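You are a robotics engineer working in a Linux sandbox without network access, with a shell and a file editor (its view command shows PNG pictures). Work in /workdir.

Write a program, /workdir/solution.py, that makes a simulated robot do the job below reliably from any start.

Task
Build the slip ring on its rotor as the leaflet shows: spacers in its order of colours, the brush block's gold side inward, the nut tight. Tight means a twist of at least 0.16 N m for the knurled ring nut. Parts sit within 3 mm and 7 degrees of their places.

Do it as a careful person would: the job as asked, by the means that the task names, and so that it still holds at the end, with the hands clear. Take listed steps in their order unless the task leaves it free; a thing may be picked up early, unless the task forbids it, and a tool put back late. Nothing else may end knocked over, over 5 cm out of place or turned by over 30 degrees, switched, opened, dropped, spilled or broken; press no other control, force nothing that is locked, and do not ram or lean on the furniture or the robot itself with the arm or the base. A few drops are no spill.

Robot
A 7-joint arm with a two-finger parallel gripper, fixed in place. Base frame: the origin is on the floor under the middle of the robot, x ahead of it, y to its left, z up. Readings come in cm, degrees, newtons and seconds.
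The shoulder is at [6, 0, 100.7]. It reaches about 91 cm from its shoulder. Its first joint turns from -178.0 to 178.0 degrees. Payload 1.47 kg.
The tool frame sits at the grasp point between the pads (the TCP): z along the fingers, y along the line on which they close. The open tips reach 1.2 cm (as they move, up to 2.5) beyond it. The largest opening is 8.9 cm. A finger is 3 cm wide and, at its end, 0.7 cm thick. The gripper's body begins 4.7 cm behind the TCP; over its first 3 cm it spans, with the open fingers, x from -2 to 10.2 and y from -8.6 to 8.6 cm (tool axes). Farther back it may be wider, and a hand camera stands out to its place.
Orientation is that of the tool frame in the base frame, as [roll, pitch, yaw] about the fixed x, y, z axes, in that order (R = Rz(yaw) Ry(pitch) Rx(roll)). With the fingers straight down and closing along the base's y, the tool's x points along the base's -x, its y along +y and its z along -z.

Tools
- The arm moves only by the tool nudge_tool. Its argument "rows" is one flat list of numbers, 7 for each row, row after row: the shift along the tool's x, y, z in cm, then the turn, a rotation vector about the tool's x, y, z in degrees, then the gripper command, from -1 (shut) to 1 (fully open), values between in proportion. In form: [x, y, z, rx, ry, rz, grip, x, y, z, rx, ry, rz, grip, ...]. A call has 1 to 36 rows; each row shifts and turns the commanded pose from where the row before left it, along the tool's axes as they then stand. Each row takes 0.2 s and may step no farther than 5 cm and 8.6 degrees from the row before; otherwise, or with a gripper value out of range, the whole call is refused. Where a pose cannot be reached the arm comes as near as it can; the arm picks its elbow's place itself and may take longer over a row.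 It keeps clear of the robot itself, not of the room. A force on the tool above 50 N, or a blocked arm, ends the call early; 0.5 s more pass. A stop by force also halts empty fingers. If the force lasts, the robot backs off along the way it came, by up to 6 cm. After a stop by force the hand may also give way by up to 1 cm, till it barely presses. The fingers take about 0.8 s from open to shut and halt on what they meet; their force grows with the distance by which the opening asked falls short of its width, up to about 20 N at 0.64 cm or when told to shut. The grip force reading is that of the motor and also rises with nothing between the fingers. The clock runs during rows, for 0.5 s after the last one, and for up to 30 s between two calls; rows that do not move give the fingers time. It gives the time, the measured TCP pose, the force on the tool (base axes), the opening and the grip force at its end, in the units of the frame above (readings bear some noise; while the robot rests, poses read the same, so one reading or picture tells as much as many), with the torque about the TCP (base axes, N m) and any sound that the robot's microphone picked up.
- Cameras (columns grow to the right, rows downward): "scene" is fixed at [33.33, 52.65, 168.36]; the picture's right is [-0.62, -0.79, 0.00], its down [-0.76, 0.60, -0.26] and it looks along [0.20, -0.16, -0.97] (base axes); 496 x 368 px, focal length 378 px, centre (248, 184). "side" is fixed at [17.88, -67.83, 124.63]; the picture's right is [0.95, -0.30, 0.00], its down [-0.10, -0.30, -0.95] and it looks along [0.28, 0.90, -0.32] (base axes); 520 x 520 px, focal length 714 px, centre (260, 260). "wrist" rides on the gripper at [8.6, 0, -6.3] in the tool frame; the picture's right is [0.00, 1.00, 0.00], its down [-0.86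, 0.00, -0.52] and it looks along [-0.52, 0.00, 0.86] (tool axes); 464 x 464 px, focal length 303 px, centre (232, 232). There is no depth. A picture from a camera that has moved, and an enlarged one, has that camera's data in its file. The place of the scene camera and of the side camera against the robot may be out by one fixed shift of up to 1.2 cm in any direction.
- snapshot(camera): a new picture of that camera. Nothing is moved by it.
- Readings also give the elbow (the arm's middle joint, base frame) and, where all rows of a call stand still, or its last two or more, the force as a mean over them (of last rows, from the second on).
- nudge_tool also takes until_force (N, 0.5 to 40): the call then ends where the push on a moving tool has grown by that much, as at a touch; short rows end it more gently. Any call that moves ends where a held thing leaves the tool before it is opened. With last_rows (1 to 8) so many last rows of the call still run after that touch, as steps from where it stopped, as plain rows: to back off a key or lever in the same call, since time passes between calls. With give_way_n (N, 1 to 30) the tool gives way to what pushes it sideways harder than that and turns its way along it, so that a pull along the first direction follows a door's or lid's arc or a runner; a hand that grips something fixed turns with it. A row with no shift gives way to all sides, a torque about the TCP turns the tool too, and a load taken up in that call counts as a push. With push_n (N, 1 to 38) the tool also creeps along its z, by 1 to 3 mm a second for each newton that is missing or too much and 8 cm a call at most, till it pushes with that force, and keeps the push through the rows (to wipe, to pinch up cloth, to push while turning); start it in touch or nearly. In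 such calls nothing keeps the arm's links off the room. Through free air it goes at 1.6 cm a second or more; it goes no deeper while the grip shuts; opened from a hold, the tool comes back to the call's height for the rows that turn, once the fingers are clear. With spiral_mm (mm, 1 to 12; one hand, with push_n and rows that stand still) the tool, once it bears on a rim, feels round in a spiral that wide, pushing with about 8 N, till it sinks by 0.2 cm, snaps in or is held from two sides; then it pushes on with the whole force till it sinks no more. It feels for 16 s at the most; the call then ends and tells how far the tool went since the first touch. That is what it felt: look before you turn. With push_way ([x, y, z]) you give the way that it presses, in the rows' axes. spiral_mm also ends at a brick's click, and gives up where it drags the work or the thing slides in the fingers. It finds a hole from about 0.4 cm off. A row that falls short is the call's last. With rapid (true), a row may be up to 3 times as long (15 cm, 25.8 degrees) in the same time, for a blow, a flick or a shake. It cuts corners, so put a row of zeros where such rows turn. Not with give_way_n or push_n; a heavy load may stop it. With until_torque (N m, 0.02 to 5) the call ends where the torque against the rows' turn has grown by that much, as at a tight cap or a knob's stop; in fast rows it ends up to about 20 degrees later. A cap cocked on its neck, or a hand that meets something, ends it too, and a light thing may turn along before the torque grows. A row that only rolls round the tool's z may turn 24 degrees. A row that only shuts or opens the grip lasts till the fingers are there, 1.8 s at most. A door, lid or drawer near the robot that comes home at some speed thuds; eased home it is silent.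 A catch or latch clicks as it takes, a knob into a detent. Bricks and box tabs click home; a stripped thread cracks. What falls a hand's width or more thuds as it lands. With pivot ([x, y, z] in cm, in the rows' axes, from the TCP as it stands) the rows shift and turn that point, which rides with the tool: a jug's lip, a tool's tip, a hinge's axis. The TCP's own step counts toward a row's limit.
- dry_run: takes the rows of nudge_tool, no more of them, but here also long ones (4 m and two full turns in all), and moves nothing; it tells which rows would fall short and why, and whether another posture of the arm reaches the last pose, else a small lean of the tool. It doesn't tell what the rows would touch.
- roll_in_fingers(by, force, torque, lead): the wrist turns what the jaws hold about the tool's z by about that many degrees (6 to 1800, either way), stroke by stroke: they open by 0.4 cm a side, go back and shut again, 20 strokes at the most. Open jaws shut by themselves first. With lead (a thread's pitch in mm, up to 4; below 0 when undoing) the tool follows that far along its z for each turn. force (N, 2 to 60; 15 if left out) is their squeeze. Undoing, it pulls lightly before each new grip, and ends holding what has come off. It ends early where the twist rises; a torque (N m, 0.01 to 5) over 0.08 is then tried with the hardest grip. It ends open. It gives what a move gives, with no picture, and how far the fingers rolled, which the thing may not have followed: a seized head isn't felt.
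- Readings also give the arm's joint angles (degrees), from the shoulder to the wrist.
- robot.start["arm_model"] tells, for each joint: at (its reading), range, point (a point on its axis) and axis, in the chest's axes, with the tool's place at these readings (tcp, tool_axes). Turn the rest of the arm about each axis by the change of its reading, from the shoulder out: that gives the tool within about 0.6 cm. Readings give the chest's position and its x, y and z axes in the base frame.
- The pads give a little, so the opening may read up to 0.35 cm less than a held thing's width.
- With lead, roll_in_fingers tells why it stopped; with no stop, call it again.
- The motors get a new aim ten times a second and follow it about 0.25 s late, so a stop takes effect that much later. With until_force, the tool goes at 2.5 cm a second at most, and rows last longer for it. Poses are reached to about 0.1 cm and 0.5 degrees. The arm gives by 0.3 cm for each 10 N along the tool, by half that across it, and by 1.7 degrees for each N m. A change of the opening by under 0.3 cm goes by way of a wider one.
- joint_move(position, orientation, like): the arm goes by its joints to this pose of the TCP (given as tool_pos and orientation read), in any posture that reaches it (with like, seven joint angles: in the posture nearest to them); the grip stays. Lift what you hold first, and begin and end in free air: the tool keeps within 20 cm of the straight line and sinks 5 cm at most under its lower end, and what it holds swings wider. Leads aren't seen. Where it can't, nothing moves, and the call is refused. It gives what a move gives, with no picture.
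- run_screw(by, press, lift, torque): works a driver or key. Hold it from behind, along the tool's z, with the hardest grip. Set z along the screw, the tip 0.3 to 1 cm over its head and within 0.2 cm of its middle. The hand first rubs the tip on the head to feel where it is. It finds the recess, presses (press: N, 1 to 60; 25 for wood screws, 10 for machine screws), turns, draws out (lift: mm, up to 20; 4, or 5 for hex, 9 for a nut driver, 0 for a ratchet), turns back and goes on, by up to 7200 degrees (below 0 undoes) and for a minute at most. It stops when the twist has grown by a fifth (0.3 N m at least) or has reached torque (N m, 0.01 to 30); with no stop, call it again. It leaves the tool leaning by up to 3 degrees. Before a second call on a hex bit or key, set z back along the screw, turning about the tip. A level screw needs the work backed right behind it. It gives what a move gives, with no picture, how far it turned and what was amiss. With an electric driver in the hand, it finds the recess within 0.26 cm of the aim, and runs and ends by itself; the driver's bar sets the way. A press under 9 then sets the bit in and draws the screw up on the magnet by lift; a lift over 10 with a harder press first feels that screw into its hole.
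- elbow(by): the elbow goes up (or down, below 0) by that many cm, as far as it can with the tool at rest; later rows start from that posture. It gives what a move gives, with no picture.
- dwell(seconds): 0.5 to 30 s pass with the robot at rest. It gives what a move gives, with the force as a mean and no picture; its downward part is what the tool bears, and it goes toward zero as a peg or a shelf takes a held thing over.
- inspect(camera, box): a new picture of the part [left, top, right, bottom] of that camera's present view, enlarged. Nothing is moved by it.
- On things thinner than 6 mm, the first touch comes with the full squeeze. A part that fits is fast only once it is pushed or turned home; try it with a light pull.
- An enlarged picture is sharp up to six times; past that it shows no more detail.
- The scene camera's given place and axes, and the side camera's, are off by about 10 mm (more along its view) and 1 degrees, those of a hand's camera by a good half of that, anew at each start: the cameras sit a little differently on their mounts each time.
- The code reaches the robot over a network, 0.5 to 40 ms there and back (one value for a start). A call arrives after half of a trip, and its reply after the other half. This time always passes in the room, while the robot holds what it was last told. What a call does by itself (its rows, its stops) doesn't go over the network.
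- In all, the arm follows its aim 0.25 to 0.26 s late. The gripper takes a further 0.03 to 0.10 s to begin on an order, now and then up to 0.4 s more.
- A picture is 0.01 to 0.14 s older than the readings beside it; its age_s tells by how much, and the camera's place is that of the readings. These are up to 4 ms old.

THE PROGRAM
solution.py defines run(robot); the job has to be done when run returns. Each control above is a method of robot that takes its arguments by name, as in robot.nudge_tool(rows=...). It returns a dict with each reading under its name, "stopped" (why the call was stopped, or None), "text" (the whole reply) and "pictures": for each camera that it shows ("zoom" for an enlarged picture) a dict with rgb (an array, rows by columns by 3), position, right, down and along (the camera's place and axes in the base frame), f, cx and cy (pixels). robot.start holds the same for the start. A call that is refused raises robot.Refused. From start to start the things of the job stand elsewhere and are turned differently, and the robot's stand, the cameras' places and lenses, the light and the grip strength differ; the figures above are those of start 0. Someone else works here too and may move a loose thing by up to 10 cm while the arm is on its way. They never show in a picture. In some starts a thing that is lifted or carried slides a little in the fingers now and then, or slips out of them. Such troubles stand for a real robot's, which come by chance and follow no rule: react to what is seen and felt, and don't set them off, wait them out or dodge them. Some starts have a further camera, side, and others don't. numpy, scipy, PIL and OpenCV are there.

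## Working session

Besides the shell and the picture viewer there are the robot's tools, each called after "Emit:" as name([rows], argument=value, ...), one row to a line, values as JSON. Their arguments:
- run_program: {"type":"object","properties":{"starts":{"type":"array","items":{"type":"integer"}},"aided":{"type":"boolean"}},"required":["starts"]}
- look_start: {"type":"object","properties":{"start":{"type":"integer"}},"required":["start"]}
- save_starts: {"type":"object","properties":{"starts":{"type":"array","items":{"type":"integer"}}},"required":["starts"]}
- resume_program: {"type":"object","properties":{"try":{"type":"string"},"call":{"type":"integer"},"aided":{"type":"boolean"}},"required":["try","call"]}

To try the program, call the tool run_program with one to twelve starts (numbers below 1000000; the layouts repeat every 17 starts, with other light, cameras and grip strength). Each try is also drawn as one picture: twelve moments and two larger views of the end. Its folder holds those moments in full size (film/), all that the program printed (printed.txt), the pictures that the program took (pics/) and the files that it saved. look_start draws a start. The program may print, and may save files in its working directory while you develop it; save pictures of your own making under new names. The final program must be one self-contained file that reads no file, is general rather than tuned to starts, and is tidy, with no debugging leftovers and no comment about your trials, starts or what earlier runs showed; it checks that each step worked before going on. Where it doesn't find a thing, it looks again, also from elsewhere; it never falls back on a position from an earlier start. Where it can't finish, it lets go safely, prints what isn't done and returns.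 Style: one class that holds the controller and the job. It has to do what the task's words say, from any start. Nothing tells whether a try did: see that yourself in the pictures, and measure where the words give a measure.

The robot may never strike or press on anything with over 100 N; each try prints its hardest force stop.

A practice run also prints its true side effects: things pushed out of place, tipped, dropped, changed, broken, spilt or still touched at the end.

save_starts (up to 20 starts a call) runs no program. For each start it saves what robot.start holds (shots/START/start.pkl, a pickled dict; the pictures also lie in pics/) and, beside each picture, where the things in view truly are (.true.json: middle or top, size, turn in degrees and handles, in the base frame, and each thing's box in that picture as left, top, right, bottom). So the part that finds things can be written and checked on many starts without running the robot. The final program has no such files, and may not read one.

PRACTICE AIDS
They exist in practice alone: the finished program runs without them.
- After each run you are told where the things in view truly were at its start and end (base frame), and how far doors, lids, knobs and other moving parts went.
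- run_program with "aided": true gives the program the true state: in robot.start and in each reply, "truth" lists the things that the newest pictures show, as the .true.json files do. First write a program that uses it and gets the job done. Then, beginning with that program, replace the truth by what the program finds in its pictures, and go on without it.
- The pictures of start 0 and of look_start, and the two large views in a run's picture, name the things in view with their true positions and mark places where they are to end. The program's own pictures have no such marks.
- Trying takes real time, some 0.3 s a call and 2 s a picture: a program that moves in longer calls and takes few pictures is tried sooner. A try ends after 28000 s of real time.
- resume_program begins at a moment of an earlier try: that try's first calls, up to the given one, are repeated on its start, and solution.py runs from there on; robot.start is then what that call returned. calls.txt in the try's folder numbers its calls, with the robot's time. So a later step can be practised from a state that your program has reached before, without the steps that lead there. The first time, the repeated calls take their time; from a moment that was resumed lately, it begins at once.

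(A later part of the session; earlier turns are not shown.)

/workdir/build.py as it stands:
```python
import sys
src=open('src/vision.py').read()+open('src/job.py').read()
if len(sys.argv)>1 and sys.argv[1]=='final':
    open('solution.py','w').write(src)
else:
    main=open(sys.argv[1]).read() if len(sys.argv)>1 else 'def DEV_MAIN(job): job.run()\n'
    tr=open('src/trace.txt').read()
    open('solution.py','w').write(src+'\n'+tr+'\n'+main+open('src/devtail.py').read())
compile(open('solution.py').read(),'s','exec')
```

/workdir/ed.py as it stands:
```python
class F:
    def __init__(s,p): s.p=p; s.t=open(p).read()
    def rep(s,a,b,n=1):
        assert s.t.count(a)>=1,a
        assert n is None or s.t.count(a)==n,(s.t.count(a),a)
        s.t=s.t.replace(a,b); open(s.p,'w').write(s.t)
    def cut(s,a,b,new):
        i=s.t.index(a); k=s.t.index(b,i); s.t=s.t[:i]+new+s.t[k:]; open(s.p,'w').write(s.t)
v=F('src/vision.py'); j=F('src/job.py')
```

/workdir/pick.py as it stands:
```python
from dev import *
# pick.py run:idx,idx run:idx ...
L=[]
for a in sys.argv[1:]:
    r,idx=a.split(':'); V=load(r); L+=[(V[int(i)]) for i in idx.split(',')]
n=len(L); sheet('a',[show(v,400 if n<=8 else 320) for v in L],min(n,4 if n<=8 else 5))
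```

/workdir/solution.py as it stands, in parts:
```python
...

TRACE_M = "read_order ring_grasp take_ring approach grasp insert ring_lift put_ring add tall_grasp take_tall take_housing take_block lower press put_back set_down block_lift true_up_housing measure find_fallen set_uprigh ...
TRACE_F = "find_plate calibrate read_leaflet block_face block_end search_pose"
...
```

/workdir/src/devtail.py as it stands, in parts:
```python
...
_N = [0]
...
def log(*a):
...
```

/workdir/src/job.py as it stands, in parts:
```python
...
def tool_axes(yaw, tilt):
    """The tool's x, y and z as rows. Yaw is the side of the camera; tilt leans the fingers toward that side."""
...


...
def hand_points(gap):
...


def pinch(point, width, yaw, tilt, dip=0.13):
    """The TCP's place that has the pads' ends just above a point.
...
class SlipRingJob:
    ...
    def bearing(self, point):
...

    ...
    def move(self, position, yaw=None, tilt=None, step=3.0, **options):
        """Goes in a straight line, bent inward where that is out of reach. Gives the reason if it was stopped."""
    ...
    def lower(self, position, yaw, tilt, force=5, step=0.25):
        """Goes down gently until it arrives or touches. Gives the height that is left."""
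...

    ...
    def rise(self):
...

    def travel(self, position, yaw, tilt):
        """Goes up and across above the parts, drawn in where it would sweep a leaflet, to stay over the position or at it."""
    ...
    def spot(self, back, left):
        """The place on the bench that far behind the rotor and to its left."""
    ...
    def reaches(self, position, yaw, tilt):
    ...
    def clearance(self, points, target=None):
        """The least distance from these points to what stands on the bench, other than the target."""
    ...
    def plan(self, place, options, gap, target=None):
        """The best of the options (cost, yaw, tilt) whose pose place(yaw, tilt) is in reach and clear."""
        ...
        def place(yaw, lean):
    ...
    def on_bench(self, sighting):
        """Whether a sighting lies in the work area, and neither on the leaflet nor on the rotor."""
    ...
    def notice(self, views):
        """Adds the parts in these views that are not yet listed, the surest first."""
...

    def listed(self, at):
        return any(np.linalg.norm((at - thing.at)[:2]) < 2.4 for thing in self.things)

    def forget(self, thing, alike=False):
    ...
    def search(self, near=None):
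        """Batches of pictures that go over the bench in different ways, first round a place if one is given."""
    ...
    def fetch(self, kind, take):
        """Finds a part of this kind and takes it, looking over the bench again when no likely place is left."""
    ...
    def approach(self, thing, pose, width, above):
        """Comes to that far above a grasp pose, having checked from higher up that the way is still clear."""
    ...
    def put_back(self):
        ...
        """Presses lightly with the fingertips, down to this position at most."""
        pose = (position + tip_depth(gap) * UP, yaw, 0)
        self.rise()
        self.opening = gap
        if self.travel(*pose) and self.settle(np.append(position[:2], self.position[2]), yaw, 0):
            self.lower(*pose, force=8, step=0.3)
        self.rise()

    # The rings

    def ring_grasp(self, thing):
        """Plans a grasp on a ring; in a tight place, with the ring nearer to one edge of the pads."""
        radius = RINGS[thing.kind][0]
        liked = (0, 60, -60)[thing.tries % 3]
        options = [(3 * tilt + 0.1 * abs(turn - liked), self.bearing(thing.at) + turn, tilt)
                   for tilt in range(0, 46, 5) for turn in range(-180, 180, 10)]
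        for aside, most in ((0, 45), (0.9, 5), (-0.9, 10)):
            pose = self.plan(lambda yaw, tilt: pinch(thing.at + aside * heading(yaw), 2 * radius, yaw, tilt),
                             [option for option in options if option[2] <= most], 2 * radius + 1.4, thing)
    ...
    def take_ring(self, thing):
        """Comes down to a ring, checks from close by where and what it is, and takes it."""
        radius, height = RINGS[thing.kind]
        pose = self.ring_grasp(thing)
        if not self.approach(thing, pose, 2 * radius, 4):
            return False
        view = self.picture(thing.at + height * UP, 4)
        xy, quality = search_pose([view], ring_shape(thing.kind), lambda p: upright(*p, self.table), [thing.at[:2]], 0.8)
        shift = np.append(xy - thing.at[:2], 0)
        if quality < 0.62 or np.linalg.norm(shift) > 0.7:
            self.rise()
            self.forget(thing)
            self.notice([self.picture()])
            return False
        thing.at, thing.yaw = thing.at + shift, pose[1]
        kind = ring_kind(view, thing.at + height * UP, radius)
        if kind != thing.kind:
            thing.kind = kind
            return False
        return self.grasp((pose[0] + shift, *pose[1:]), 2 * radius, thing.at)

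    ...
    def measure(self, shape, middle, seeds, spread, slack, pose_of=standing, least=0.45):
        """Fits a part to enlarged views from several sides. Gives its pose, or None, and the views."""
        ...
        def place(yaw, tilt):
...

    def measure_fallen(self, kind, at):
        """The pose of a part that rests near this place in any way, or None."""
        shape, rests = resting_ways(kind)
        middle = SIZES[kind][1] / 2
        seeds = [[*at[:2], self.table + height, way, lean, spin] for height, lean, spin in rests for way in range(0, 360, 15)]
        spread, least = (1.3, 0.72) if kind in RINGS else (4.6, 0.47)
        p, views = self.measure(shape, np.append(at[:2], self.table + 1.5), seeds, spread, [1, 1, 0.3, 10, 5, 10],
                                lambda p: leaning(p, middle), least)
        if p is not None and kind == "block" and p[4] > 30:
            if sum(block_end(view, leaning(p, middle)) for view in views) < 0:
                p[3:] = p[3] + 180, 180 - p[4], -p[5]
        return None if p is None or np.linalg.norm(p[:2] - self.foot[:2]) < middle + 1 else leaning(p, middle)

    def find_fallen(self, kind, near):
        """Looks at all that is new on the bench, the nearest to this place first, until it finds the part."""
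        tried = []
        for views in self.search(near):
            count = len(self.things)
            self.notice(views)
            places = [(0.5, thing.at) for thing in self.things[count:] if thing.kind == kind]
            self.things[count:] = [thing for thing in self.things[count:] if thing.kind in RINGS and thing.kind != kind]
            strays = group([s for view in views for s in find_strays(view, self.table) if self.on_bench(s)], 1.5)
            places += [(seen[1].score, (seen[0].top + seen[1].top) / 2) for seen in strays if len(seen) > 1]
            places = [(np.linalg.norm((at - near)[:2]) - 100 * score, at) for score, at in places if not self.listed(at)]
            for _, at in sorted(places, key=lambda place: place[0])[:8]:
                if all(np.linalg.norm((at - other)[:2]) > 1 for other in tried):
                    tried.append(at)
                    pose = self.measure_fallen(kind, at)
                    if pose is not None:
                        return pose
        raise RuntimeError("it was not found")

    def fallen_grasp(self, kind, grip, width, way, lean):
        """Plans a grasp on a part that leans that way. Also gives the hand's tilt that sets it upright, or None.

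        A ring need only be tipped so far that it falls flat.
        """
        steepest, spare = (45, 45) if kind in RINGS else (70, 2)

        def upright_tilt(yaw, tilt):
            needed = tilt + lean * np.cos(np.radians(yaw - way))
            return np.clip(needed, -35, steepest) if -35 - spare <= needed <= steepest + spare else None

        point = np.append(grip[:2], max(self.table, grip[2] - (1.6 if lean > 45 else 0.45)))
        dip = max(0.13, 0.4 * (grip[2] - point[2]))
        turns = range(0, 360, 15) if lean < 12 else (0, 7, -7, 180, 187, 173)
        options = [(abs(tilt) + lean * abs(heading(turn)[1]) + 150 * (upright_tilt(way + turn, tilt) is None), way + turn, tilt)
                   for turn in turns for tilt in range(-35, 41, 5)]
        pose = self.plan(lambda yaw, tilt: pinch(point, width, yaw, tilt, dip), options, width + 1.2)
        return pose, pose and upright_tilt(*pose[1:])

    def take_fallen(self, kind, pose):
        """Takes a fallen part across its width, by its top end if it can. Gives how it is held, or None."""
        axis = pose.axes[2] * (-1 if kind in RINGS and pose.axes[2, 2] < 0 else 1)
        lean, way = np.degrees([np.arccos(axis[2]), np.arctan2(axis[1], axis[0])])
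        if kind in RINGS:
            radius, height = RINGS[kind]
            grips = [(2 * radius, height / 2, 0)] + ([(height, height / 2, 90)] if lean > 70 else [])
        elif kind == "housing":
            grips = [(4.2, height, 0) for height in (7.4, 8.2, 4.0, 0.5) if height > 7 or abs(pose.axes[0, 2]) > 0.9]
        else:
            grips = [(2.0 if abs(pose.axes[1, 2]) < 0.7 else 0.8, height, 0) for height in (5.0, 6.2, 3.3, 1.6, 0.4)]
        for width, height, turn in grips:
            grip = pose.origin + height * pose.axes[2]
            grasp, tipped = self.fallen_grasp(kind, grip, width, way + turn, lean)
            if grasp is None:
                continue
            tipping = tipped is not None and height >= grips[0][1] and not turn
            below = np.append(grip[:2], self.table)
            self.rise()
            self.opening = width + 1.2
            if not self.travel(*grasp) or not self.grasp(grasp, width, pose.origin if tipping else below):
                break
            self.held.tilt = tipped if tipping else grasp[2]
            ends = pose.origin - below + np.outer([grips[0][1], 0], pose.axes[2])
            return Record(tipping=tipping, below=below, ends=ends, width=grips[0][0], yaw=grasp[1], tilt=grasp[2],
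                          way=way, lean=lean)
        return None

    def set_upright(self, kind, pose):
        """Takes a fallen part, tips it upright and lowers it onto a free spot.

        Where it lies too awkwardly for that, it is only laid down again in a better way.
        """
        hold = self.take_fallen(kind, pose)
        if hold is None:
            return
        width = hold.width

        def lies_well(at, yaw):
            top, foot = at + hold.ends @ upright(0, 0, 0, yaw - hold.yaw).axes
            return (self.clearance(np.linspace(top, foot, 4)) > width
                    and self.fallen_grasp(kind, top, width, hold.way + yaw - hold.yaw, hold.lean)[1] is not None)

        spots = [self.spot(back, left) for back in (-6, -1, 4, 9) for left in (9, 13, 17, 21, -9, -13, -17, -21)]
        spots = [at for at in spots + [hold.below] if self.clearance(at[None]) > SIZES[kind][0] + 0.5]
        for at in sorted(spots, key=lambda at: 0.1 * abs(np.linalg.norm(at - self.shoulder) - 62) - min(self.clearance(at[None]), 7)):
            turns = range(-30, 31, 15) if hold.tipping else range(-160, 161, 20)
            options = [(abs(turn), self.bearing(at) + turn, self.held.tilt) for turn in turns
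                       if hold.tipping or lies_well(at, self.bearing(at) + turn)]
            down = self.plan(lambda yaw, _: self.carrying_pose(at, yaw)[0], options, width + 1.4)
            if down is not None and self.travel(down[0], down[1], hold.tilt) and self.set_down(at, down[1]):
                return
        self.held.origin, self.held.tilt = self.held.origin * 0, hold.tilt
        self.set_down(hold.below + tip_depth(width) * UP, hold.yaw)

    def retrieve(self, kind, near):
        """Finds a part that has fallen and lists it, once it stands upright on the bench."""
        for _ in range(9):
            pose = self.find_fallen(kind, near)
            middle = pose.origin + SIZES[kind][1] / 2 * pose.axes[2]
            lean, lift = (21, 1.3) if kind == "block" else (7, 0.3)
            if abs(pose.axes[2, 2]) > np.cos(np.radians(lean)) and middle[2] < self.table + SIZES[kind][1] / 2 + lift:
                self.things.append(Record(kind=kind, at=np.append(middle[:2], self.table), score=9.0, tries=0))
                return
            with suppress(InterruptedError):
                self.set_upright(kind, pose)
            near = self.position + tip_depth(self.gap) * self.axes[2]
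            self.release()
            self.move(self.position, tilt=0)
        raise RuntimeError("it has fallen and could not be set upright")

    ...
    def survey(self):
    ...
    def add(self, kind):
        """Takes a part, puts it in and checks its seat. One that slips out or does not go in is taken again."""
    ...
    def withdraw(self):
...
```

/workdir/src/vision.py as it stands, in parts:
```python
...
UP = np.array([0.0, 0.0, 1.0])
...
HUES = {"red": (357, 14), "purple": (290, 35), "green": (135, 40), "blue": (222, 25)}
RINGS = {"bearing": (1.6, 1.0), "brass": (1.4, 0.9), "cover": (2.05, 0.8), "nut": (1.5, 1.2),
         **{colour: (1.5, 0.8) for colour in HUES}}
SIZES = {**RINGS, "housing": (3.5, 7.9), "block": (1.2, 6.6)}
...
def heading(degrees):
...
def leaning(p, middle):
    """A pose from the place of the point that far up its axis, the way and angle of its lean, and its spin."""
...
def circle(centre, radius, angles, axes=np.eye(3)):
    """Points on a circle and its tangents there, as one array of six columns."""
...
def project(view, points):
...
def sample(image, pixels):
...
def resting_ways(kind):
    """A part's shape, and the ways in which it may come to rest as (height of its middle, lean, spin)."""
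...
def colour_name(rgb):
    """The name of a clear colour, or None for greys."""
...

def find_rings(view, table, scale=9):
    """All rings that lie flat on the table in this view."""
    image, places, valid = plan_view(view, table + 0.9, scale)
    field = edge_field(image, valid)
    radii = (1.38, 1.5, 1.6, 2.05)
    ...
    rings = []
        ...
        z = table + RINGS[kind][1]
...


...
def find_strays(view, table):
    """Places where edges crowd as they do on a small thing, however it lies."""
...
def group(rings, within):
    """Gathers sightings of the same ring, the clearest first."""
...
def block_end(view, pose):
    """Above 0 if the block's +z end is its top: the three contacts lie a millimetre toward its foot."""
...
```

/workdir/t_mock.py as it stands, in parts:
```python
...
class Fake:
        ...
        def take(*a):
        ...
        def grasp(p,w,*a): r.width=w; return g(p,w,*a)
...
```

```bash
cd /workdir && ls runs | tail -8; ls runs/021_start124; cat d_near.py; grep -n "DROP\|RESULT\|noplan\|END" runs/021_start124/log.txt | head -40; cat t_any.py
```

```text
020_start106
020_start108
020_start114
020_start116
021_start118
021_start120
021_start124
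021_start129
calls.txt
film
film.png
log.txt
pics
printed.txt
solution.py
views.pkl
def drop(job, kind, back, left, height=None):
    take = {"housing": job.take_housing, "block": job.take_block}.get(kind, job.take_ring)
    if not job.fetch(kind, take): print("nofetch", kind); return
    log("==== SLIP", kind, back, left)
    with suppress(InterruptedError):
        job.move(job.position + 2 * UP, step=0.5)
        job.travel(*job.carrying_pose(job.spot(back, left), job.bearing(job.foot)))
    near = job.position
    job.held = None; job.set_opening(job.gap + 1.5); job.release()
    t0 = _N[0]
    try:
        job.retrieve(kind, near); t = job.things[-1]
        ok = job.take_listed(kind, take)
        print(kind, "ok" if ok else "NOTAKE", _N[0] - t0, end="; ")
        with suppress(InterruptedError):
            if ok: job.put_back()
    except RuntimeError as e:
        print(kind, "FAIL", e, end="; ")
    log("add(x)")
def DEV_MAIN(job):
    rng = np.random.default_rng(int(abs(job.robot.start["pictures"]["wrist"]["rgb"].sum())))
    job.survey()
    for kind in ("red", "purple", "green", "blue", "nut", "cover", "block"):
        r, a = rng.uniform(1.2, 5.5), rng.uniform(0, 360)
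        drop(job, kind, *(r * heading(a)[:2]).round(1))
    job.withdraw()
1193:END foot [44.93 42.07 73.97] front 45.09252555021335 leaflet namespace(origin=array([57.26, 54.33, 73.97]), axes=array([[ 0.71,  0.71,  0.  ],
import sys,pickle,json,glob,collections,time
import numpy as np
exec(open('src/vision.py').read()); exec(open('src/job.py').read())
np.set_printoptions(precision=1,suppress=True)
rng=np.random.default_rng(0); C=collections.Counter()
names={'ball bearing':'bearing','brass contact ring':'brass','clear housing':'housing','orange brush block':'block','end cover':'cover','knurled ring nut':'nut'}
kn=lambda t:names.get(t['name'],t['name'].split()[0])
FOOT={0:(56.5,33,0),3:(44.9,35,45),5:(44.9,42,45),6:(41.4,45.6,45),15:(52,35,45)}
D=collections.defaultdict(list); J=[]; POS=collections.defaultdict(list)
for S in range(17):
    T={}
    for f in sorted(glob.glob(f'shots/{S}/pics/*.true.json')):
        for t in json.load(open(f))['things']: T[(t['name'],tuple(t['centre']))]=t
    T=list(T.values()); start=pickle.load(open(f'shots/{S}/start.pkl','rb'))
    ro=[t for t in T if 'rotor' in t['name']]
    x,y,fr=FOOT[S] if S in FOOT else (*ro[0]['centre'][:2],ro[0]['yaw']+90)
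    class R: pass
    R.start=start; j=SlipRingJob(R); j.foot=np.array([x,y,74.]); j.front=fr; j.leaflet=upright(*j.spot(17,0),j.front)
    j.things=[Record(kind=kn(t),at=np.array([*t['centre'][:2],74.]),score=3,tries=0,yaw=t['yaw']+270) for t in T if kn(t) in SIZES and 'yaw' in t and 'lead' not in t['name']]
    g=lambda t:t.kind if t.kind in('housing','block') else 'ring'
    for a in j.things:
        o=a.at-j.foot; POS[g(a)].append((o@heading(fr),o@heading(fr+90),np.hypot(a.at[0]-6,a.at[1])))
        D[g(a),'rotor'].append(np.linalg.norm(o))
        for b in j.things:
            if a is not b: D[tuple(sorted((g(a),g(b))))].append(np.linalg.norm(a.at-b.at))
    J.append(j)
for k in D: print(k,np.unique(np.round(D[k],1))[:4])
for k in POS: print(k,np.min(POS[k],0),np.max(POS[k],0))
def plan(j,t):
    p=np.array([*t.at,t.yaw])
    return j.ring_grasp(t) if t.kind in RINGS else j.housing_grasp(t,p) if t.kind=='housing' else j.tall_grasp(t,p+[0,0,.4,0],2.0,4.4,1.05,[(180,0),(0,20)])
order=['bearing','red','brass','purple','brass','green','brass','blue','bearing','housing','block','cover','nut']
gap={'rr':5.3,'hr':7,'br':6.5,'bh':6.5}; t0=time.time()
for n in range(int(sys.argv[1])):
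    j=J[n%17]; j.things=[]; j.stack=2.4; j.stand=None; j.housing=None; c=lambda k:k[0] if k in('housing','block') else 'r'
    for k in order[::-1]:
        while True:
            at=j.spot(rng.uniform(-13.5,14 if c(k)=='r' else 13),rng.uniform(-30,31) if k!='block' else rng.uniform(-26,-10))
            if np.linalg.norm(at-j.foot)>(7 if c(k)=='r' else 10) and np.hypot(at[0]-6,at[1])<(79 if c(k)=='r' else 74) and all(np.linalg.norm(at-t.at)>gap[''.join(sorted(c(k)+c(t.kind)))] for t in j.things): break
        j.things.append(Record(kind=k,at=at,score=3,tries=0,yaw=rng.uniform(0,360) if k!='block' else j.front+180+rng.uniform(-45,45)))
    ok=True
    for k in order:
        L=[t for t in j.things if t.kind==k]; t=next((t for t in L if plan(j,t) is not None),None)
        if t is None:
            t=L[0]; o=t.at-j.foot; ok=False
            print(n%17,k,'back,left,r',round(o@heading(j.front)),round(o@heading(j.front+90)),round(np.hypot(t.at[0]-6,t.at[1])),'rel',round(wrap(t.yaw-j.bearing(t.at))),[(u.kind,round(np.linalg.norm(u.at-t.at))) for u in j.things if u is not t and np.linalg.norm(u.at-t.at)<9])
        j.forget(t); j.stack+=RINGS[k][1] if k in RINGS else 0
        if k=='housing': j.housing=np.array([*j.foot,j.front+180])
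        if k=='block': j.stand=upright(*t.at,t.yaw)
    C[ok]+=1
print(C,time.time()-t0)
```

```bash
cd /workdir && cat ls.py; python3 ls.py 021_start124 | cut -c1-330 | tail -32
```

```text
import sys,re,glob
# ls.py RUN [from-line]: what happened after each slip
for run in [r for a in sys.argv[1:] for r in sorted(glob.glob(f'runs/{a}*'))]:
    print('==',run[5:],open(run+'/printed.txt').read().strip()[-150:]); view=''; on=False; out=''
    for i,l in enumerate(open(run+'/log.txt').read().split('\n')):
        m=re.search(r'view(\d+)$',l); view=m[1] if m else view
        if l.startswith('====') or 'left the tool' in l:
            out+=f'\nL{i} '+(re.sub(r' +',' ',l[5:]) if l[0]=='=' else 'REAL SLIP')+':'; on=True; continue
        if not on: continue
        if l.startswith('add('): on=False; out+=' DONE'
        elif l.startswith('search_pose'):
            p=[float(x) for x in re.search(r'\[([^\]]*)\]',l)[1].split()]; q=float(l.rstrip(')').split()[-1])
            if len(p)==6 and (q>0.55 or "ALL" in __import__("os").environ): out+=f' [v{view} {q:.2f}' + (f' @{p[0]:.1f},{p[1]:.1f},{p[2]-74:.1f} lean{p[4]:.0f}]' if q>0.44 else ']')
        elif re.match(r'set_upright',l): out+=' SU'
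        elif re.match(r'(grasp|insert|approach|take_ring|take_housing|take_block|set_down).*False',l): out+=f' !{l.split("(")[0]}(v{view})'
        elif re.match(r'(ring_grasp|tall_grasp).*None',l): out+=' noplan'
        elif l.startswith('ring_lift'): out+=f' lift(v{view})='+l.split('-> ')[1]
        elif re.match(r'press|put_back|retrieve',l): out+=' '+l.split('(')[0]
        elif re.search('blocked|above the|Trace|Error',l): out+=' '+l[-80:]
    print(out)
== 021_start124 ould not be set upright; purple ok 18; green ok 18; blue NOTAKE 47; nut FAIL it has fallen and could not be set upright; cover NOTAKE 10; block ok 46;

L61 SLIP red -2.4 2.7: [v25 0.57 @62.2,33.3,1.5 lean91] [v28 0.56 @48.1,43.0,1.2 lean65] [v34 0.59 @48.5,28.1,1.5 lean89] [v35 0.59 @48.5,28.1,1.6 lean88] [v38 0.59 @52.3,28.2,2.1 lean89] [v42 0.73 @34.2,28.3,1.5 lean64] !grasp(v42) SU [v47 0.73 @34.8,27.6,1.6 lean63] !grasp(v47) SU [v54 0.56 @30.7,31.8,1.6 lean62] [v57 0.58 @40
L529 SLIP purple -2.6 4.1: [v153 0.95 @35.3,48.1,0.3 lean-1] retrieve put_back DONE
L595 SLIP green 1.1 -5.3: [v162 0.99 @60.8,27.6,0.3 lean-1] retrieve put_back DONE
L661 SLIP blue -0.5 -2.5: [v171 0.80 @48.7,31.5,0.4 lean-1] retrieve !take_ring(v174) !take_ring(v177) !take_ring(v180) !take_ring(v183) !take_ring(v186) !take_ring(v189) DONE
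L772 SLIP nut 4.1 -1.4: [v196 0.57 @47.8,42.8,1.6 lean66] [v199 0.85 @54.4,55.8,1.4 lean91] SU [v204 0.82 @54.4,55.7,1.4 lean92] SU [v209 0.83 @54.4,55.7,1.4 lean90] SU [v214 0.80 @54.4,55.7,1.3 lean90] SU [v219 0.57 @48.5,42.2,1.5 lean68] [v225 0.56 @62.3,33.1,1.4 lean93] [v239 0.81 @54.4,55.7,1.4 lean90] SU [v244 0.86 @54.4,55
L1039 SLIP cover 3.5 -0.3: [v271 0.92 @56.6,52.5,0.3 lean1] retrieve noplan !approach(v271) !take_ring(v271) noplan !approach(v271) !take_ring(v271) noplan !approach(v271) !take_ring(v271) DONE
L1097 SLIP block 0.8 5.3: [v281 0.85 @37.2,53.5,0.4 lean91] SU [v286 0.65 @25.8,52.8,3.2 lean-1] retrieve [v288 0.74 @25.8,52.8,-0.1 lean0] put_back DONE
```

```bash
cd /workdir && python3 pick.py 021_start124:42,171,174,177,199,271 ; sed -n 661,700p runs/021_start124/log.txt | cut -c1-200
```

```text
take_ring(<kind=blue at=[35.67 67.87 73.97]>) -> True
==== SLIP blue -0.5 -2.5
  #442 nudge n5  t1951.5 [35.76, 68.12, 78.89] [-180.0, -14.8, 66.2] F[0.6, -0.7, 0.1] gap3.0 j[50, 61, 29, 63, -34, 48, 16]
  #443 nudge n7  t1953.6 [35.73, 68.08, 91.23] [-180.0, -14.8, 66.2] F[0.7, 0.0, -0.9] gap3.0 j[50, 53, 32, 57, -29, 62, 12]
  #444 nudge n10  t1956.2 [46.5, 40.26, 91.21] [179.7, -14.9, 47.4] F[0.1, 0.4, -0.3] gap3.0 j[10, 16, 37, 115, -15, 38, 7]
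  #445 nudge n1  t1957.1 [46.55, 40.21, 91.25] [180.0, -15.0, 47.3] F[-0.25, -0.04, -0.3] gap4.46 j[10, 16, 37, 115, -14, 38, 7] heard: thud
  #446 nudge n1  t1958.1 [46.55, 40.21, 91.24] [180.0, -15.0, 47.3] F[0.08, 0.16, -0.12] gap5.71 j[10, 16, 37, 115, -14, 38, 7]
  #447 nudge n3  t1959.3 [49.97, 43.76, 97.7] [179.9, -9.7, 44.8] F[-0.2, -0.6, 0.1] gap8.87 j[17, 25, 35, 89, -17, 61, 10]
  #448 snapshot view167
  #449 nudge n15  t1963.0 [42.59, 43.09, 98.14] [179.6, -10.0, 144.7] F[0.1, 1.2, -0.4] gap8.87 j[0, 30, 59, 90, -16, 73, -85]
  #450 snapshot view168
  #451 elbow n0 {'by': 15} t1964.2 [42.53, 43.05, 98.05] [179.7, -10.1, 144.6] F[0.2, -0.3, 0.1] gap8.87 j[14, 23, 39, 91, -4, 71, -92] out of reach, approached as far as the arm can: row 1
  #452 nudge n29  t1970.6 [49.38, 36.27, 98.04] [-180.0, -10.1, -54.9] F[0.5, -0.8, -0.2] gap8.87 j[34, 20, 12, 90, -15, 73, 105]
  #453 snapshot view169
NEW blue [48.73 31.48] 2.8
  #454 nudge n31  t1980.1 [42.71, 33.38, 91.02] [-179.8, 5.0, 161.5] F[-0.7, -0.9, -0.1] gap8.87 j[11, 8, 34, 119, -12, 53, -110]
  #455 inspect view170
  #456 nudge n36  t1988.0 [48.81, 25.24, 90.85] [179.8, 5.3, -88.8] F[-0.7, 0.0, -0.2] gap8.87 j[21, 7, 8, 119, 5, 52, 115]
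  #457 inspect view171
search_pose() -> ([48.73 31.47 74.36 36.9  -0.6   0.  ], 0.80)
measure(<>, [48.73 31.48 75.47]) -> ([48.73 31.47 74.36 36.9  -0.6   0.  ], (<>, <>))
find_fallen(blue, [46.5  40.26 91.21]) -> <>
retrieve(blue, [46.5  40.26 91.21]) -> None
ring_grasp(<kind=blue at=[48.73 31.47 73.97]>) -> ([48.87 31.19 76.76], -63.63, 10)
  #458 nudge n5  t2001.4 [48.98, 31.26, 90.45] [-180.0, -10.2, -63.8] F[0.5, -0.2, 0.3] gap4.41 j[30, 17, 11, 106, -15, 61, 112]
  #459 snapshot view172
  #460 nudge n20 {'until_force': 5} t2006.5 [48.85, 31.1, 80.63] [180.0, -10.2, -63.3] F[-0.6, -0.3, -0.7] gap4.41 j[31, 26, 9, 111, -19, 48, 116]
lower([48.87 31.19 80.76], -63.63) -> -0.13
approach(<kind=blue at=[48.73 31.47 73.97]>, ([48.87 31.19 76.76], -63.63, 10)) -> True
  #461 inspect view173
search_pose() -> ([48.74 31.39], 0.54)
  #462 nudge n5  t2008.1 [48.74, 31.12, 90.47] [180.0, -10.1, -63.3] F[0.5, 0.6, -0.9] gap4.41 j[30, 16, 11, 107, -15, 60, 112]
  #463 snapshot view174
NEW blue [48.73 31.44] 0.8
take_ring(<kind=blue at=[48.73 31.47 73.97]>) -> False
ring_grasp(<kind=blue at=[48.73 31.44 73.97]>) -> ([48.87 31.16 76.76], -63.65, 10)
  #464 nudge n1  t2011.0 [48.92, 31.19, 90.51] [-180.0, -9.7, -63.8] F[0.0, 0.3, -0.3] gap4.41 j[30, 17, 11, 106, -14, 60, 112]
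  #465 snapshot view175
  #466 nudge n20 {'until_force': 5} t2016.2 [48.98, 30.97, 80.81] [-180.0, -10.2, -63.8] F[-0.1, 0.4, 0.2] gap4.41 j[31, 25, 9, 111, -19, 48, 116]
lower([48.87 31.16 80.76], -63.65) -> 0.05
```

View /workdir/v/a.png

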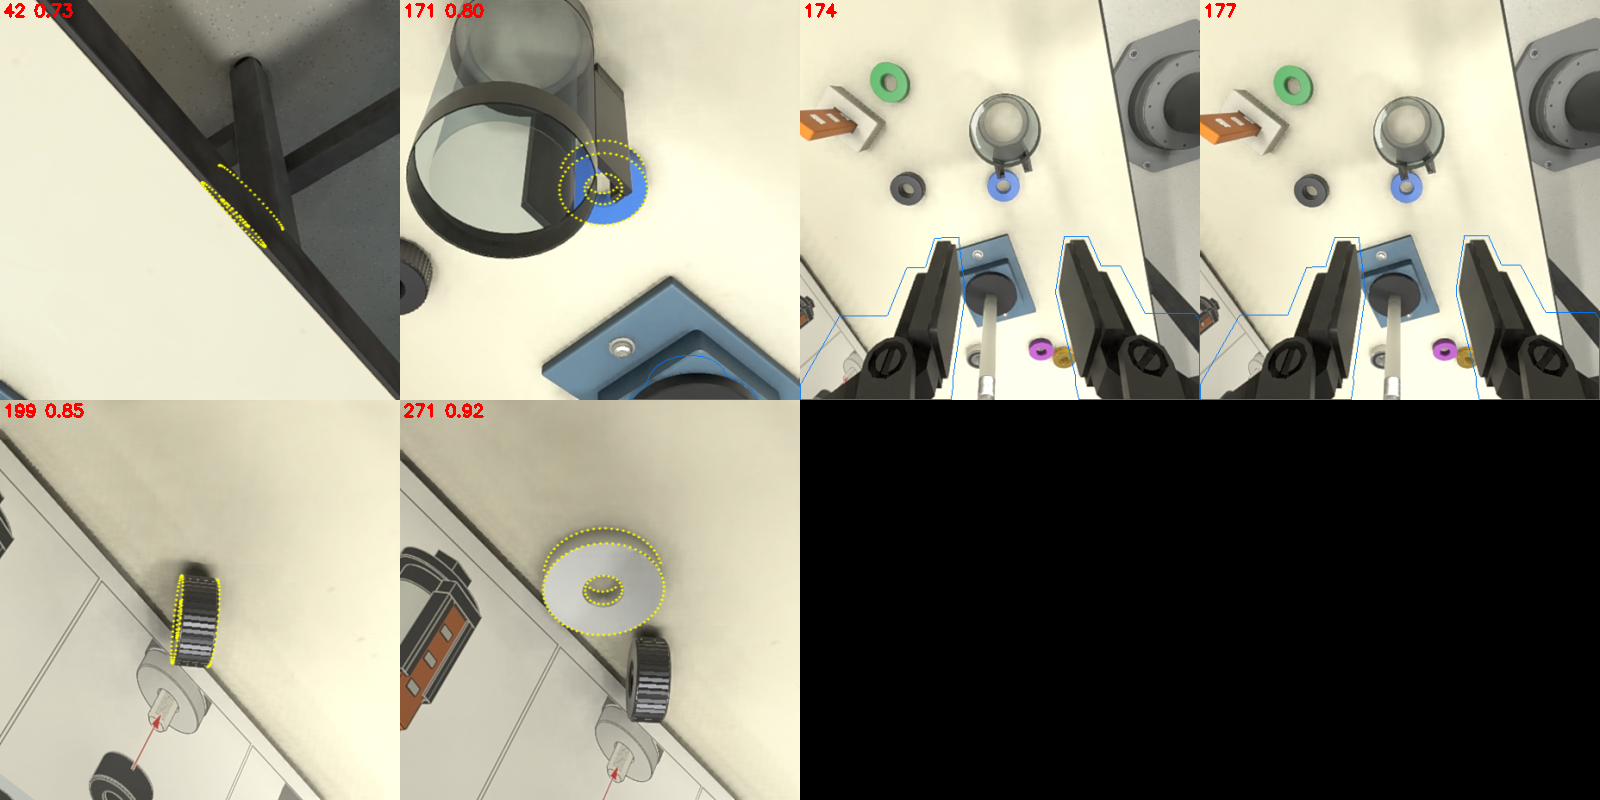

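```bash
cd /workdir && cp -r src src_old4 && cat > /tmp/e.py <<'EOF'
from ed import *
v.rep('''def find_rings(view, table, scale=9):''','''def ring_colour(view, middle, axes):
    """The spacer colour of a ring that lies in any way, or None if it is no spacer."""
    body = circle(middle, 1.1, np.arange(0, 360, 10.0), axes)[:, :3]
    name = colour_name(np.median(sample(view.rgb, project(view, body)), 0))
    return name if name in HUES else None


def find_rings(view, table, scale=9):''')
j.rep('''    # The rings

''','''    def draw_clear(self, middle, target=None):
        """Draws a part that cannot be gripped where it lies into the open, with the shut fingertips on its top."""
        top = middle + (middle[2] - self.table) * UP
        options = [(abs(tilt), self.bearing(top) + turn, tilt)
                   for turn in range(-180, 180, 15) for tilt in range(-40, 41, 10)]
        pose = self.plan(lambda yaw, tilt: pinch(top, 0, yaw, tilt), options, 0, target)
        self.rise()
        self.opening = 0
        if pose is None or not self.travel(*pose) or self.lower(pose[0] + UP, *pose[1:], step=0.5) > 0.5:
            return
        body = np.vstack([middle, pose[0] + hand_points(0) @ tool_axes(*pose[1:])])
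        ways = [way for way in 4 * heading(np.arange(0, 360, 20)) if self.reaches(pose[0] + way, *pose[1:])
                and (middle + way - self.foot) @ heading(self.front) > -12]
        way = max(ways, key=lambda w: sum(self.clearance(body + w * k, target) for k in (0.5, 1)), default=0)
        if self.lower(pose[0] - 1.2 * UP, *pose[1:], force=3, step=0.15) > 0.1:
            self.move(self.position + way, step=0.4, push_n=4, push_way=(self.axes @ -UP).tolist())
        self.rise()

    # The rings

''')
j.rep('''        pose = self.ring_grasp(thing)
        if not self.approach(thing, pose, 2 * radius, 4):''','''        pose = self.ring_grasp(thing)
        if pose is None:
            self.draw_clear(thing.at + height / 2 * UP, thing)
            self.forget(thing)
            return False
        if not self.approach(thing, pose, 2 * radius, 4):''')
j.rep('''        if quality < 0.62 or np.linalg.norm(shift) > 0.7:''','''        if quality < 0.45 or np.linalg.norm(shift) > (0.7 if quality > 0.62 else 0.25):''')
j.cut('''    def measure_fallen(''','''    def fallen_grasp(''','''    def measure_fallen(self, kind, at):
        """The pose of a part that rests near this place in any way, with its middle and whether it stands, or None."""
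        shape, rests = resting_ways(kind)
        half = SIZES[kind][1] / 2
        seeds = [[*at[:2], self.table + height, way, lean, spin]
                 for height, lean, spin in rests for way in range(0, 360, 15)]
        spread, least = (1.3, 0.72) if kind in RINGS else (4.6, 0.47)
        p, views = self.measure(shape, np.append(at[:2], self.table + 1.5), seeds, spread, [1, 1, 0.3, 10, 5, 10],
                                lambda p: leaning(p, half), least)
        if p is None or np.linalg.norm(p[:2] - self.foot[:2]) < half + 1:
            return None
        if kind == "block" and p[4] > 30 and sum(block_end(view, leaning(p, half)) for view in views) < 0:
            p[3:] = p[3] + 180, 180 - p[4], -p[5]
        pose = leaning(p, half)
        colour = kind if kind in HUES else None
        if kind in RINGS and all(ring_colour(view, p[:3], pose.axes) != colour for view in views):
            return None
        lean, lift = (21, 1.3) if kind == "block" else (7, 0.3)
        stands = abs(pose.axes[2, 2]) > np.cos(np.radians(lean)) and p[2] < self.table + half + lift
        return Record(**vars(pose), middle=p[:3], stands=stands)

    def likely_places(self, kind, near, views):
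        """Where a fallen part may lie, the likeliest first. Listed things come late, but it may lie on one."""
        count = len(self.things)
        self.notice(views)
        places = [(0.5, thing.at) for thing in self.things[count:] if thing.kind == kind]
        self.things[count:] = [thing for thing in self.things[count:] if thing.kind in RINGS and thing.kind != kind]
        strays = group([s for view in views for s in find_strays(view, self.table) if self.on_bench(s)], 1.5)
        places += [(seen[1].score, (seen[0].top + seen[1].top) / 2) for seen in strays if len(seen) > 1]
        costs = [np.linalg.norm((at - near)[:2]) - 100 * score + 30 * self.listed(at) for score, at in places]
        return [places[index][1] for index in np.argsort(costs)]

    def find_fallen(self, kind, near, missed):
        """Looks for a part, first round this place. It passes over what the fingers have twice failed to take."""
        tried = []
        for views in self.search(near):
            limit = len(tried) + 8
            for at in self.likely_places(kind, near, views):
                if len(tried) < limit and all(np.linalg.norm((at - other)[:2]) > 1 for other in tried):
                    tried.append(at)
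                    pose = self.measure_fallen(kind, at)
                    if pose is None or pose.stands and self.listed(pose.middle, 1.0):
                        continue
                    if pose.stands or sum(np.linalg.norm(pose.middle - other) < 2 for other in missed) < 2:
                        return pose
        raise RuntimeError("it was not found")

''')
j.rep('''    def listed(self, at):
        return any(np.linalg.norm((at - thing.at)[:2]) < 2.4 for''','''    def listed(self, at, within=2.4):
        return any(np.linalg.norm((at - thing.at)[:2]) < within for''')
j.rep('''            if not self.travel(*grasp) or not self.grasp(grasp, width, pose.origin if tipping else below):
                break
''','''            if not self.travel(*grasp) or not self.grasp(grasp, width, pose.origin if tipping else below):
                return None
''')
j.rep('''                          way=way, lean=lean)
        return None

    def set_upright(self, kind, pose):
        """Takes a fallen part, tips it upright and lowers it onto a free spot.
''','''                          way=way, lean=lean)
        self.draw_clear(pose.middle)
        return None

    def set_upright(self, kind, hold):
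        """Tips a part that was picked up lying until it is upright, and lowers it onto a free spot.
''')
j.rep('''        hold = self.take_fallen(kind, pose)
        if hold is None:
            return
        width = hold.width
''','''        width = hold.width
''')
j.cut('''        for _ in range(9):
            pose = self.find_fallen(kind, near)''','''            near = self.position + tip_depth''','''        missed = []
        for _ in range(12):
            pose = self.find_fallen(kind, near, missed)
            if pose.stands:
                self.things.append(Record(kind=kind, at=np.append(pose.middle[:2], self.table), score=9.0, tries=0))
                return
            with suppress(InterruptedError):
                hold = self.take_fallen(kind, pose)
                if hold is None:
                    missed.append(pose.middle)
                else:
                    self.set_upright(kind, hold)
''')
EOF
python3 /tmp/e.py && sed -i 's/ set_upright retrieve"/ set_upright retrieve draw_clear"/' src/trace.txt && tail -5 runs/021_start124/log.txt | cut -c1-300; tail -3 runs/021_start124/calls.txt | cut -c1-200; tail -3 runs/021_start129/log.txt | cut -c1-300; tail -1 runs/021_start129/calls.txt | cut -c1-200; cat runs/021_start1{20,29}/printed.txt; tail -3 runs/021_start120/log.txt | cut -c1-300; tail -1 runs/021_start120/calls.txt | cut -c1-200; cat t_mock.py | head -30
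```

```text
add(x)
  #774 nudge n4  t3093.4 [25.46, 51.77, 99.83] [-180.0, 0.0, 66.5] F[-0.3, -0.5, -0.7] gap3.22 j[68, 15, 2, 93, -1, 72, 3]
END foot [44.93 42.07 73.97] front 45.09252555021335 leaflet namespace(origin=array([57.26, 54.33, 73.97]), axes=array([[ 0.71,  0.71,  0.  ],
       [-0.71,  0.71,  0.  ],
       [ 0.  ,  0.  ,  1.  ]])) mount [-0.38  0.05  0.67 -0.19  0.15 -0.58] real 2766 cpu 1228
772 3090.4 s nudge_tool
773 3092.1 s nudge_tool
774 3093.4 s nudge_tool
END foot [ 27.92 -44.96  74.01] front -44.97466164382875 leaflet namespace(origin=array([ 37.39, -58.41,  74.01]), axes=array([[ 0.73, -0.68, -0.  ],
       [ 0.68,  0.73,  0.  ],
       [ 0.  ,  0.  ,  1.  ]])) mount [ 0.37 -0.53 -0.82  0.5   0.32 -0.06] real 1551 cpu 575
544 1808.7 s nudge_tool
red FAIL it has fallen and could not be set upright; purple ok 21; green ok 20; nofetch blue
nut ok 46; cover FAIL it was not found; block ok 46; red ok 42; purple ok 18; green ok 18; blue ok 18; nut FAIL it has fallen and could not be set upright; cover ok 20; block FAIL it has fallen and could not be set upright; END foot [37.77 35.04 73.93] front 45.04866883878363 leaflet namespace(origin=array([50.17, 47.32, 73.93]), axes=array([[ 0.71,  0.71,  0.  ],
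       [-0.71,  0.71,  0.  ],
       [ 0.  ,  0.  ,  1.  ]])) mount [-0.4  -0.1  -1.01 -0.35  0.5   0.1 ] real 6353 cpu 3561
1288 6840.7 s nudge_tool
import sys,pickle,json,glob,collections
import numpy as np
exec(open('src/vision.py').read()); exec(open('src/job.py').read())
np.set_printoptions(precision=1,suppress=True)
class Fake:
    Refused=ValueError
    def __init__(s,start): s.start=start; s.p=np.array([30,30,100.]); s.a=tool_axes(45,0); s.gap=8.9; s.width=None
    def rep(s):
        yaw=np.degrees(np.arctan2(s.a[1,0],-s.a[1,1])); b=np.degrees(np.arctan2(s.p[1],s.p[0]-6))
        return {'tool_pos':s.p.copy(),'orientation':Rotation.from_matrix(s.a.T).as_euler('xyz',degrees=True),'finger_gap':s.gap,'joint angles':[0]*6+[wrap(b-yaw)],'stopped':None}
    def nudge_tool(s,rows,**k):
        for r in np.reshape(rows,(-1,7)):
            assert np.linalg.norm(r[:3])<=5 and np.linalg.norm(r[3:6])<=8.6 and abs(r[6])<=1
            s.p=s.p+r[:3]@s.a; s.a=(s.a.T@Rotation.from_rotvec(r[3:6],degrees=True).as_matrix()).T; s.gap=max((r[6]+1)*4.45,s.width)
        return s.rep()
rng=np.random.default_rng(0); C=collections.Counter()
names={'ball bearing':'bearing','brass contact ring':'brass','clear housing':'housing','orange brush block':'block','end cover':'cover','knurled ring nut':'nut'}
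for S in range(17):
    T={}
    for f in sorted(glob.glob(f'shots/{S}/pics/*.true.json')):
        for t in json.load(open(f))['things']: T[(t['name'],tuple(t['centre']))]=t
    T=list(T.values()); start=pickle.load(open(f'shots/{S}/start.pkl','rb'))
    ro=[t for t in T if 'rotor' in t['name']]
    if not ro: continue
    for kind in sys.argv[1:]:
      for n in range(6):
        r=Fake(start); j=SlipRingJob(r); j.read(r.rep()); j.foot=np.array([*ro[0]['centre'][:2],74.]); j.front=ro[0]['yaw']+90; j.leaflet=upright(*j.foot+17*heading(j.front),j.front)
        later={'housing':['block','cover','nut'],'block':['cover','nut']}.get(kind,['housing','block','cover','nut','bearing','brass','green','blue'])
        kn=lambda t:names.get(t['name'],t['name'].split()[0])
        j.things=[Record(kind=kn(t),at=np.array([*t['centre'][:2],74.]),score=3,tries=0) for t in T if kn(t) in later]
```

```bash
cd /workdir && cat > d_res.py <<'EOF'
def DEV_MAIN(job):
    job.survey()
    for kind in ("blue", "cover", "nut", "block"):
        take = {"housing": job.take_housing, "block": job.take_block}.get(kind, job.take_ring)
        log("==== SLIP", kind); t0 = _N[0]
        try:
            for _ in range(4):
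                if job.fetch(kind, take): break
                job.forget(Record(kind=kind), alike=True)
                job.retrieve(kind, job.foot)
            print(kind, "ok" if job.held else "NOTAKE", _N[0] - t0, end="; ")
            with suppress(InterruptedError):
                if job.held: job.put_back()
        except RuntimeError as e:
            print(kind, "FAIL", e, end="; ")
        log("add(x)")
    job.withdraw()
EOF
sed -i "s/press|put_back|retrieve/press|put_back|retrieve|draw_clear/" ls.py; python3 build.py d_res.py
```

```text
(no output)
```

Emit:
resume_program(try="021_start129", call=544)

```text
start 129: the program ran to its end; ended at 1823 s after 9 calls; force stops 0; side effects: none; picture: runs/022_start129/film.png
truly, at the start (base frame, cm): ball bearing middle [34.5, -21.3, 74.5], turned 152.0 degrees; red spacer middle [28.7, -33.1, 74.4], turned 154.0 degrees; brass contact ring middle [37.7, -41.9, 74.4], turned -91.0 degrees; purple spacer middle [20.2, -36.4, 74.4], turned -46.0 degrees; brass contact ring middle [22.6, -31.0, 74.4], turned 123.0 degrees; green spacer middle [41.9, -36.3, 74.4], turned -100.0 degrees; brass contact ring middle [51.3, -29.1, 74.4], turned -59.0 degrees; blue spacer middle [46.8, -23.1, 74.4], turned 33.0 degrees; ball bearing middle [15.1, -43.5, 74.5], turned -54.0 degrees; clear housing middle [33.5, -53.8, 77.9], turned -85.0 degrees; orange brush block middle [17.7, -50.7, 77.7], turned -173.0 degrees; end cover middle [6.7, -60.9, 74.4], turned -32.0 degrees; knurled ring nut middle [5.9, -52.7, 74.6], turned 9.0 degrees; slip ring rotor middle [27.9, -44.9, 80.4], turned -135.0 degrees; brush stand middle [17.7, -50.7, 74.9], turned -173.0 degrees; leaflet middle [44.7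, -65.2, 87.3], turned -133.0 degrees
truly, at the end (base frame, cm): ball bearing middle [34.5, -21.3, 74.5], turned 152.0 degrees; red spacer middle [18.9, -42.0, 74.4], turned 146.0 degrees; brass contact ring middle [37.7, -41.9, 74.4], turned -91.0 degrees; purple spacer middle [38.9, -35.3, 74.4], turned 36.0 degrees; brass contact ring middle [22.6, -31.0, 74.4], turned 123.0 degrees; green spacer middle [43.1, -43.3, 74.4], turned -101.0 degrees; brass contact ring middle [51.3, -29.1, 74.4], turned -59.0 degrees; blue spacer middle [45.2, -35.6, 74.4], turned -68.0 degrees; ball bearing middle [15.9, -43.4, 74.5], turned -68.0 degrees; clear housing middle [33.5, -53.9, 77.9], turned -86.0 degrees; orange brush block middle [37.8, -46.0, 74.9], turned 83.0 degrees; end cover middle [34.3, -46.7, 74.4], turned 110.0 degrees; knurled ring nut middle [42.0, -51.8, 74.6], turned 111.0 degrees; slip ring rotor middle [27.9, -44.9, 80.4], turned -135.0 degrees; brush stand middle [17.8, -50.7, 74.9], turned -173.0 degrees; leaflet middle [44.7, -65.2, 87.3], turned -133.0 degrees
era
    lens = self.robot.start["pictures"]["wrist"]
           ~~~~~~~~~~~~~~~~~~~~~~~~~~~~^^^^^^^^^
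KeyError: 'wrist'
```

```bash
cd /workdir && sed -i 's/^    job.survey()/    job.robot.start["pictures"] = job.robot._r.snapshot(camera="wrist")["pictures"]\n    job.survey()/' d_res.py && python3 build.py d_res.py
```

```text
(no output)
```

Emit:
resume_program(try="021_start129", call=544)

```text
start 129: the program ran to its end; ended at 3006 s after 400 calls; force stops 0; side effects: none; picture: runs/023_start129/film.png
truly, at the start (base frame, cm): ball bearing middle [34.5, -21.3, 74.5], turned 152.0 degrees; red spacer middle [28.7, -33.1, 74.4], turned 154.0 degrees; brass contact ring middle [37.7, -41.9, 74.4], turned -91.0 degrees; purple spacer middle [20.2, -36.4, 74.4], turned -46.0 degrees; brass contact ring middle [22.6, -31.0, 74.4], turned 123.0 degrees; green spacer middle [41.9, -36.3, 74.4], turned -100.0 degrees; brass contact ring middle [51.3, -29.1, 74.4], turned -59.0 degrees; blue spacer middle [46.8, -23.1, 74.4], turned 33.0 degrees; ball bearing middle [15.1, -43.5, 74.5], turned -54.0 degrees; clear housing middle [33.5, -53.8, 77.9], turned -85.0 degrees; orange brush block middle [17.7, -50.7, 77.7], turned -173.0 degrees; end cover middle [6.7, -60.9, 74.4], turned -32.0 degrees; knurled ring nut middle [5.9, -52.7, 74.6], turned 9.0 degrees; slip ring rotor middle [27.9, -44.9, 80.4], turned -135.0 degrees; brush stand middle [17.7, -50.7, 74.9], turned -173.0 degrees; leaflet middle [44.7, -65.2, 87.3], turned -133.0 degrees
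truly, at the end (base frame, cm): ball bearing middle [34.5, -21.3, 74.5], turned 152.0 degrees; red spacer middle [18.9, -42.0, 74.4], turned 146.0 degrees; brass contact ring middle [37.6, -40.6, 74.4], turned -82.0 degrees; purple spacer middle [38.9, -35.3, 74.4], turned 36.0 degrees; brass contact ring middle [22.6, -31.0, 74.4], turned 123.0 degrees; green spacer middle [45.6, -43.0, 74.4], turned -114.0 degrees; brass contact ring middle [51.3, -29.1, 74.4], turned -59.0 degrees; blue spacer middle [45.3, -35.7, 74.4], turned -68.0 degrees; ball bearing middle [15.9, -43.4, 74.5], turned -68.0 degrees; clear housing middle [33.5, -53.9, 77.9], turned -86.0 degrees; orange brush block middle [8.8, -55.6, 77.3], turned -86.0 degrees; end cover middle [38.6, -47.2, 74.4], turned 112.0 degrees; knurled ring nut middle [42.7, -48.2, 74.6], turned 111.0 degrees; brush stand middle [17.8, -50.7, 74.9], turned -173.0 degrees; blue lead middle [-0.7, -70.0, 74.2]; slip ring rotor middle [27.9, -44.9, 80.4], turned -135.0 degrees
blue ok 8; cover ok 72; nut ok 19; block ok 243;
```

Emit:
resume_program(try="021_start124", call=774)

```text
start 124: the program ran to its end; ended at 3690 s after 199 calls; force stops 0; side effects: none; picture: runs/024_start124/film.png
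truly, at the start (base frame, cm): ball bearing middle [18.9, 55.8, 74.5], turned -164.0 degrees; red spacer middle [32.7, 39.0, 74.4], turned -90.0 degrees; brass contact ring middle [40.2, 74.7, 74.4], turned 14.0 degrees; purple spacer middle [53.3, 49.2, 74.4], turned 19.0 degrees; brass contact ring middle [32.7, 60.4, 74.4], turned 89.0 degrees; green spacer middle [58.9, 45.6, 74.4], turned -123.0 degrees; brass contact ring middle [32.2, 48.0, 74.4], turned 154.0 degrees; blue spacer middle [35.6, 67.8, 74.4], turned 51.0 degrees; ball bearing middle [41.6, 52.4, 74.5], turned -27.0 degrees; clear housing middle [50.8, 26.9, 77.9], turned -140.0 degrees; orange brush block middle [62.9, 31.8, 77.7], turned -15.0 degrees; end cover middle [56.1, 15.8, 74.4], turned 131.0 degrees; knurled ring nut middle [56.5, 35.6, 74.6], turned -61.0 degrees; slip ring rotor middle [44.9, 42.1, 80.4], turned -45.0 degrees; brush stand middle [62.9, 31.8, 74.9], turned -15.0 degrees
truly, at the end (base frame, cm): ball bearing middle [18.9, 55.8, 74.5], turned -164.0 degrees; red spacer middle [33.6, 42.1, 74.4], turned -94.0 degrees; brass contact ring middle [40.2, 74.7, 74.4], turned 14.0 degrees; purple spacer middle [36.2, 48.1, 74.4], turned 66.0 degrees; brass contact ring middle [32.7, 60.4, 74.4], turned 89.0 degrees; green spacer middle [64.7, 23.6, 74.4], turned -56.0 degrees; brass contact ring middle [32.2, 48.0, 74.4], turned 154.0 degrees; blue spacer middle [50.3, 36.8, 74.4], turned 98.0 degrees; ball bearing middle [41.6, 52.4, 74.5], turned -27.0 degrees; clear housing middle [50.8, 26.9, 77.9], turned -140.0 degrees; orange brush block middle [25.7, 52.5, 77.3], turned -21.0 degrees; end cover middle [53.7, 54.6, 74.4], turned -48.0 degrees; knurled ring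 nut middle [52.6, 48.1, 74.6], turned 51.0 degrees; slip ring rotor middle [44.9, 42.1, 80.4], turned -45.0 degrees; scrap tray middle [8.8, 66.1, 75.4], turned -45.0 degrees; black clamp knob middle [-2.5, 76.0, 83.2], turned -45.0 degrees
blue ok 8; cover ok 8; nut ok 8; block ok 116;
```

```bash
cd /workdir; python3 ls.py 023 024 | cut -c1-700
```

```text
== 023_start129 blue ok 8; cover ok 72; nut ok 19; block ok 243;

L45 SLIP blue: put_back DONE
L75 SLIP cover: noplan draw_clear !take_ring(v16) noplan draw_clear !take_ring(v19) noplan draw_clear !take_ring(v23) noplan draw_clear !take_ring(v27) [v32 0.84 @34.4,-46.5,0.4 lean1] retrieve noplan draw_clear !take_ring(v32) noplan draw_clear !take_ring(v35) noplan draw_clear !take_ring(v39) put_back DONE
L204 SLIP nut: noplan draw_clear !take_ring(v45) noplan draw_clear !take_ring(v45) put_back DONE
L253 SLIP block: !take_block(v57) !take_block(v69) !take_block(v72) [v74 0.56 @34.4,-43.6,0.3 lean-12] !take_block(v80) !take_block(v84) !take_block(v90) [v95 0.63 @38.3,-43.9,0.5 lean90] !grasp(v95) [v100 0.82 @38.3,-44.4,1.0 lean89] draw_clear [v105 0.79 @41.3,-42.3,0.9 lean90] draw_clear [v110 0.77 @43.3,-38.9,0.9 lean90] SU [v115 0.67 @8.8,-55.7,0.9 lean90] SU [v120 0.66 @8.8,-55.5,3.2 lean0] retrieve [v122 0.79 @8.6,-55.6,-0.1 lean-0] !take_block(v128) [v130 0.79 @8.6,-55.6,-0.1 lean-0] !take_block(v136) [v138 0.73 @8.8,-55.5,-0.2 lean-0] put_back DONE
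== 024_start124 blue ok 8; cover ok 8; nut ok 8; block ok 116;

L45 SLIP blue: put_back DONE
L75 SLIP cover: put_back DONE
L104 SLIP nut: put_back DONE
L133 SLIP block: !take_block(v22) !take_block(v24) !take_block(v26) !take_block(v31) !take_block(v34) !take_block(v40) !take_block(v42) !take_block(v48) !take_block(v50) !take_block(v52) [v57 0.82 @36.1,51.8,0.3 lean88] SU [v62 0.62 @25.8,52.5,3.2 lean1] retrieve [v64 0.78 @25.7,52.4,-0.1 lean-0] put_back DONE
```

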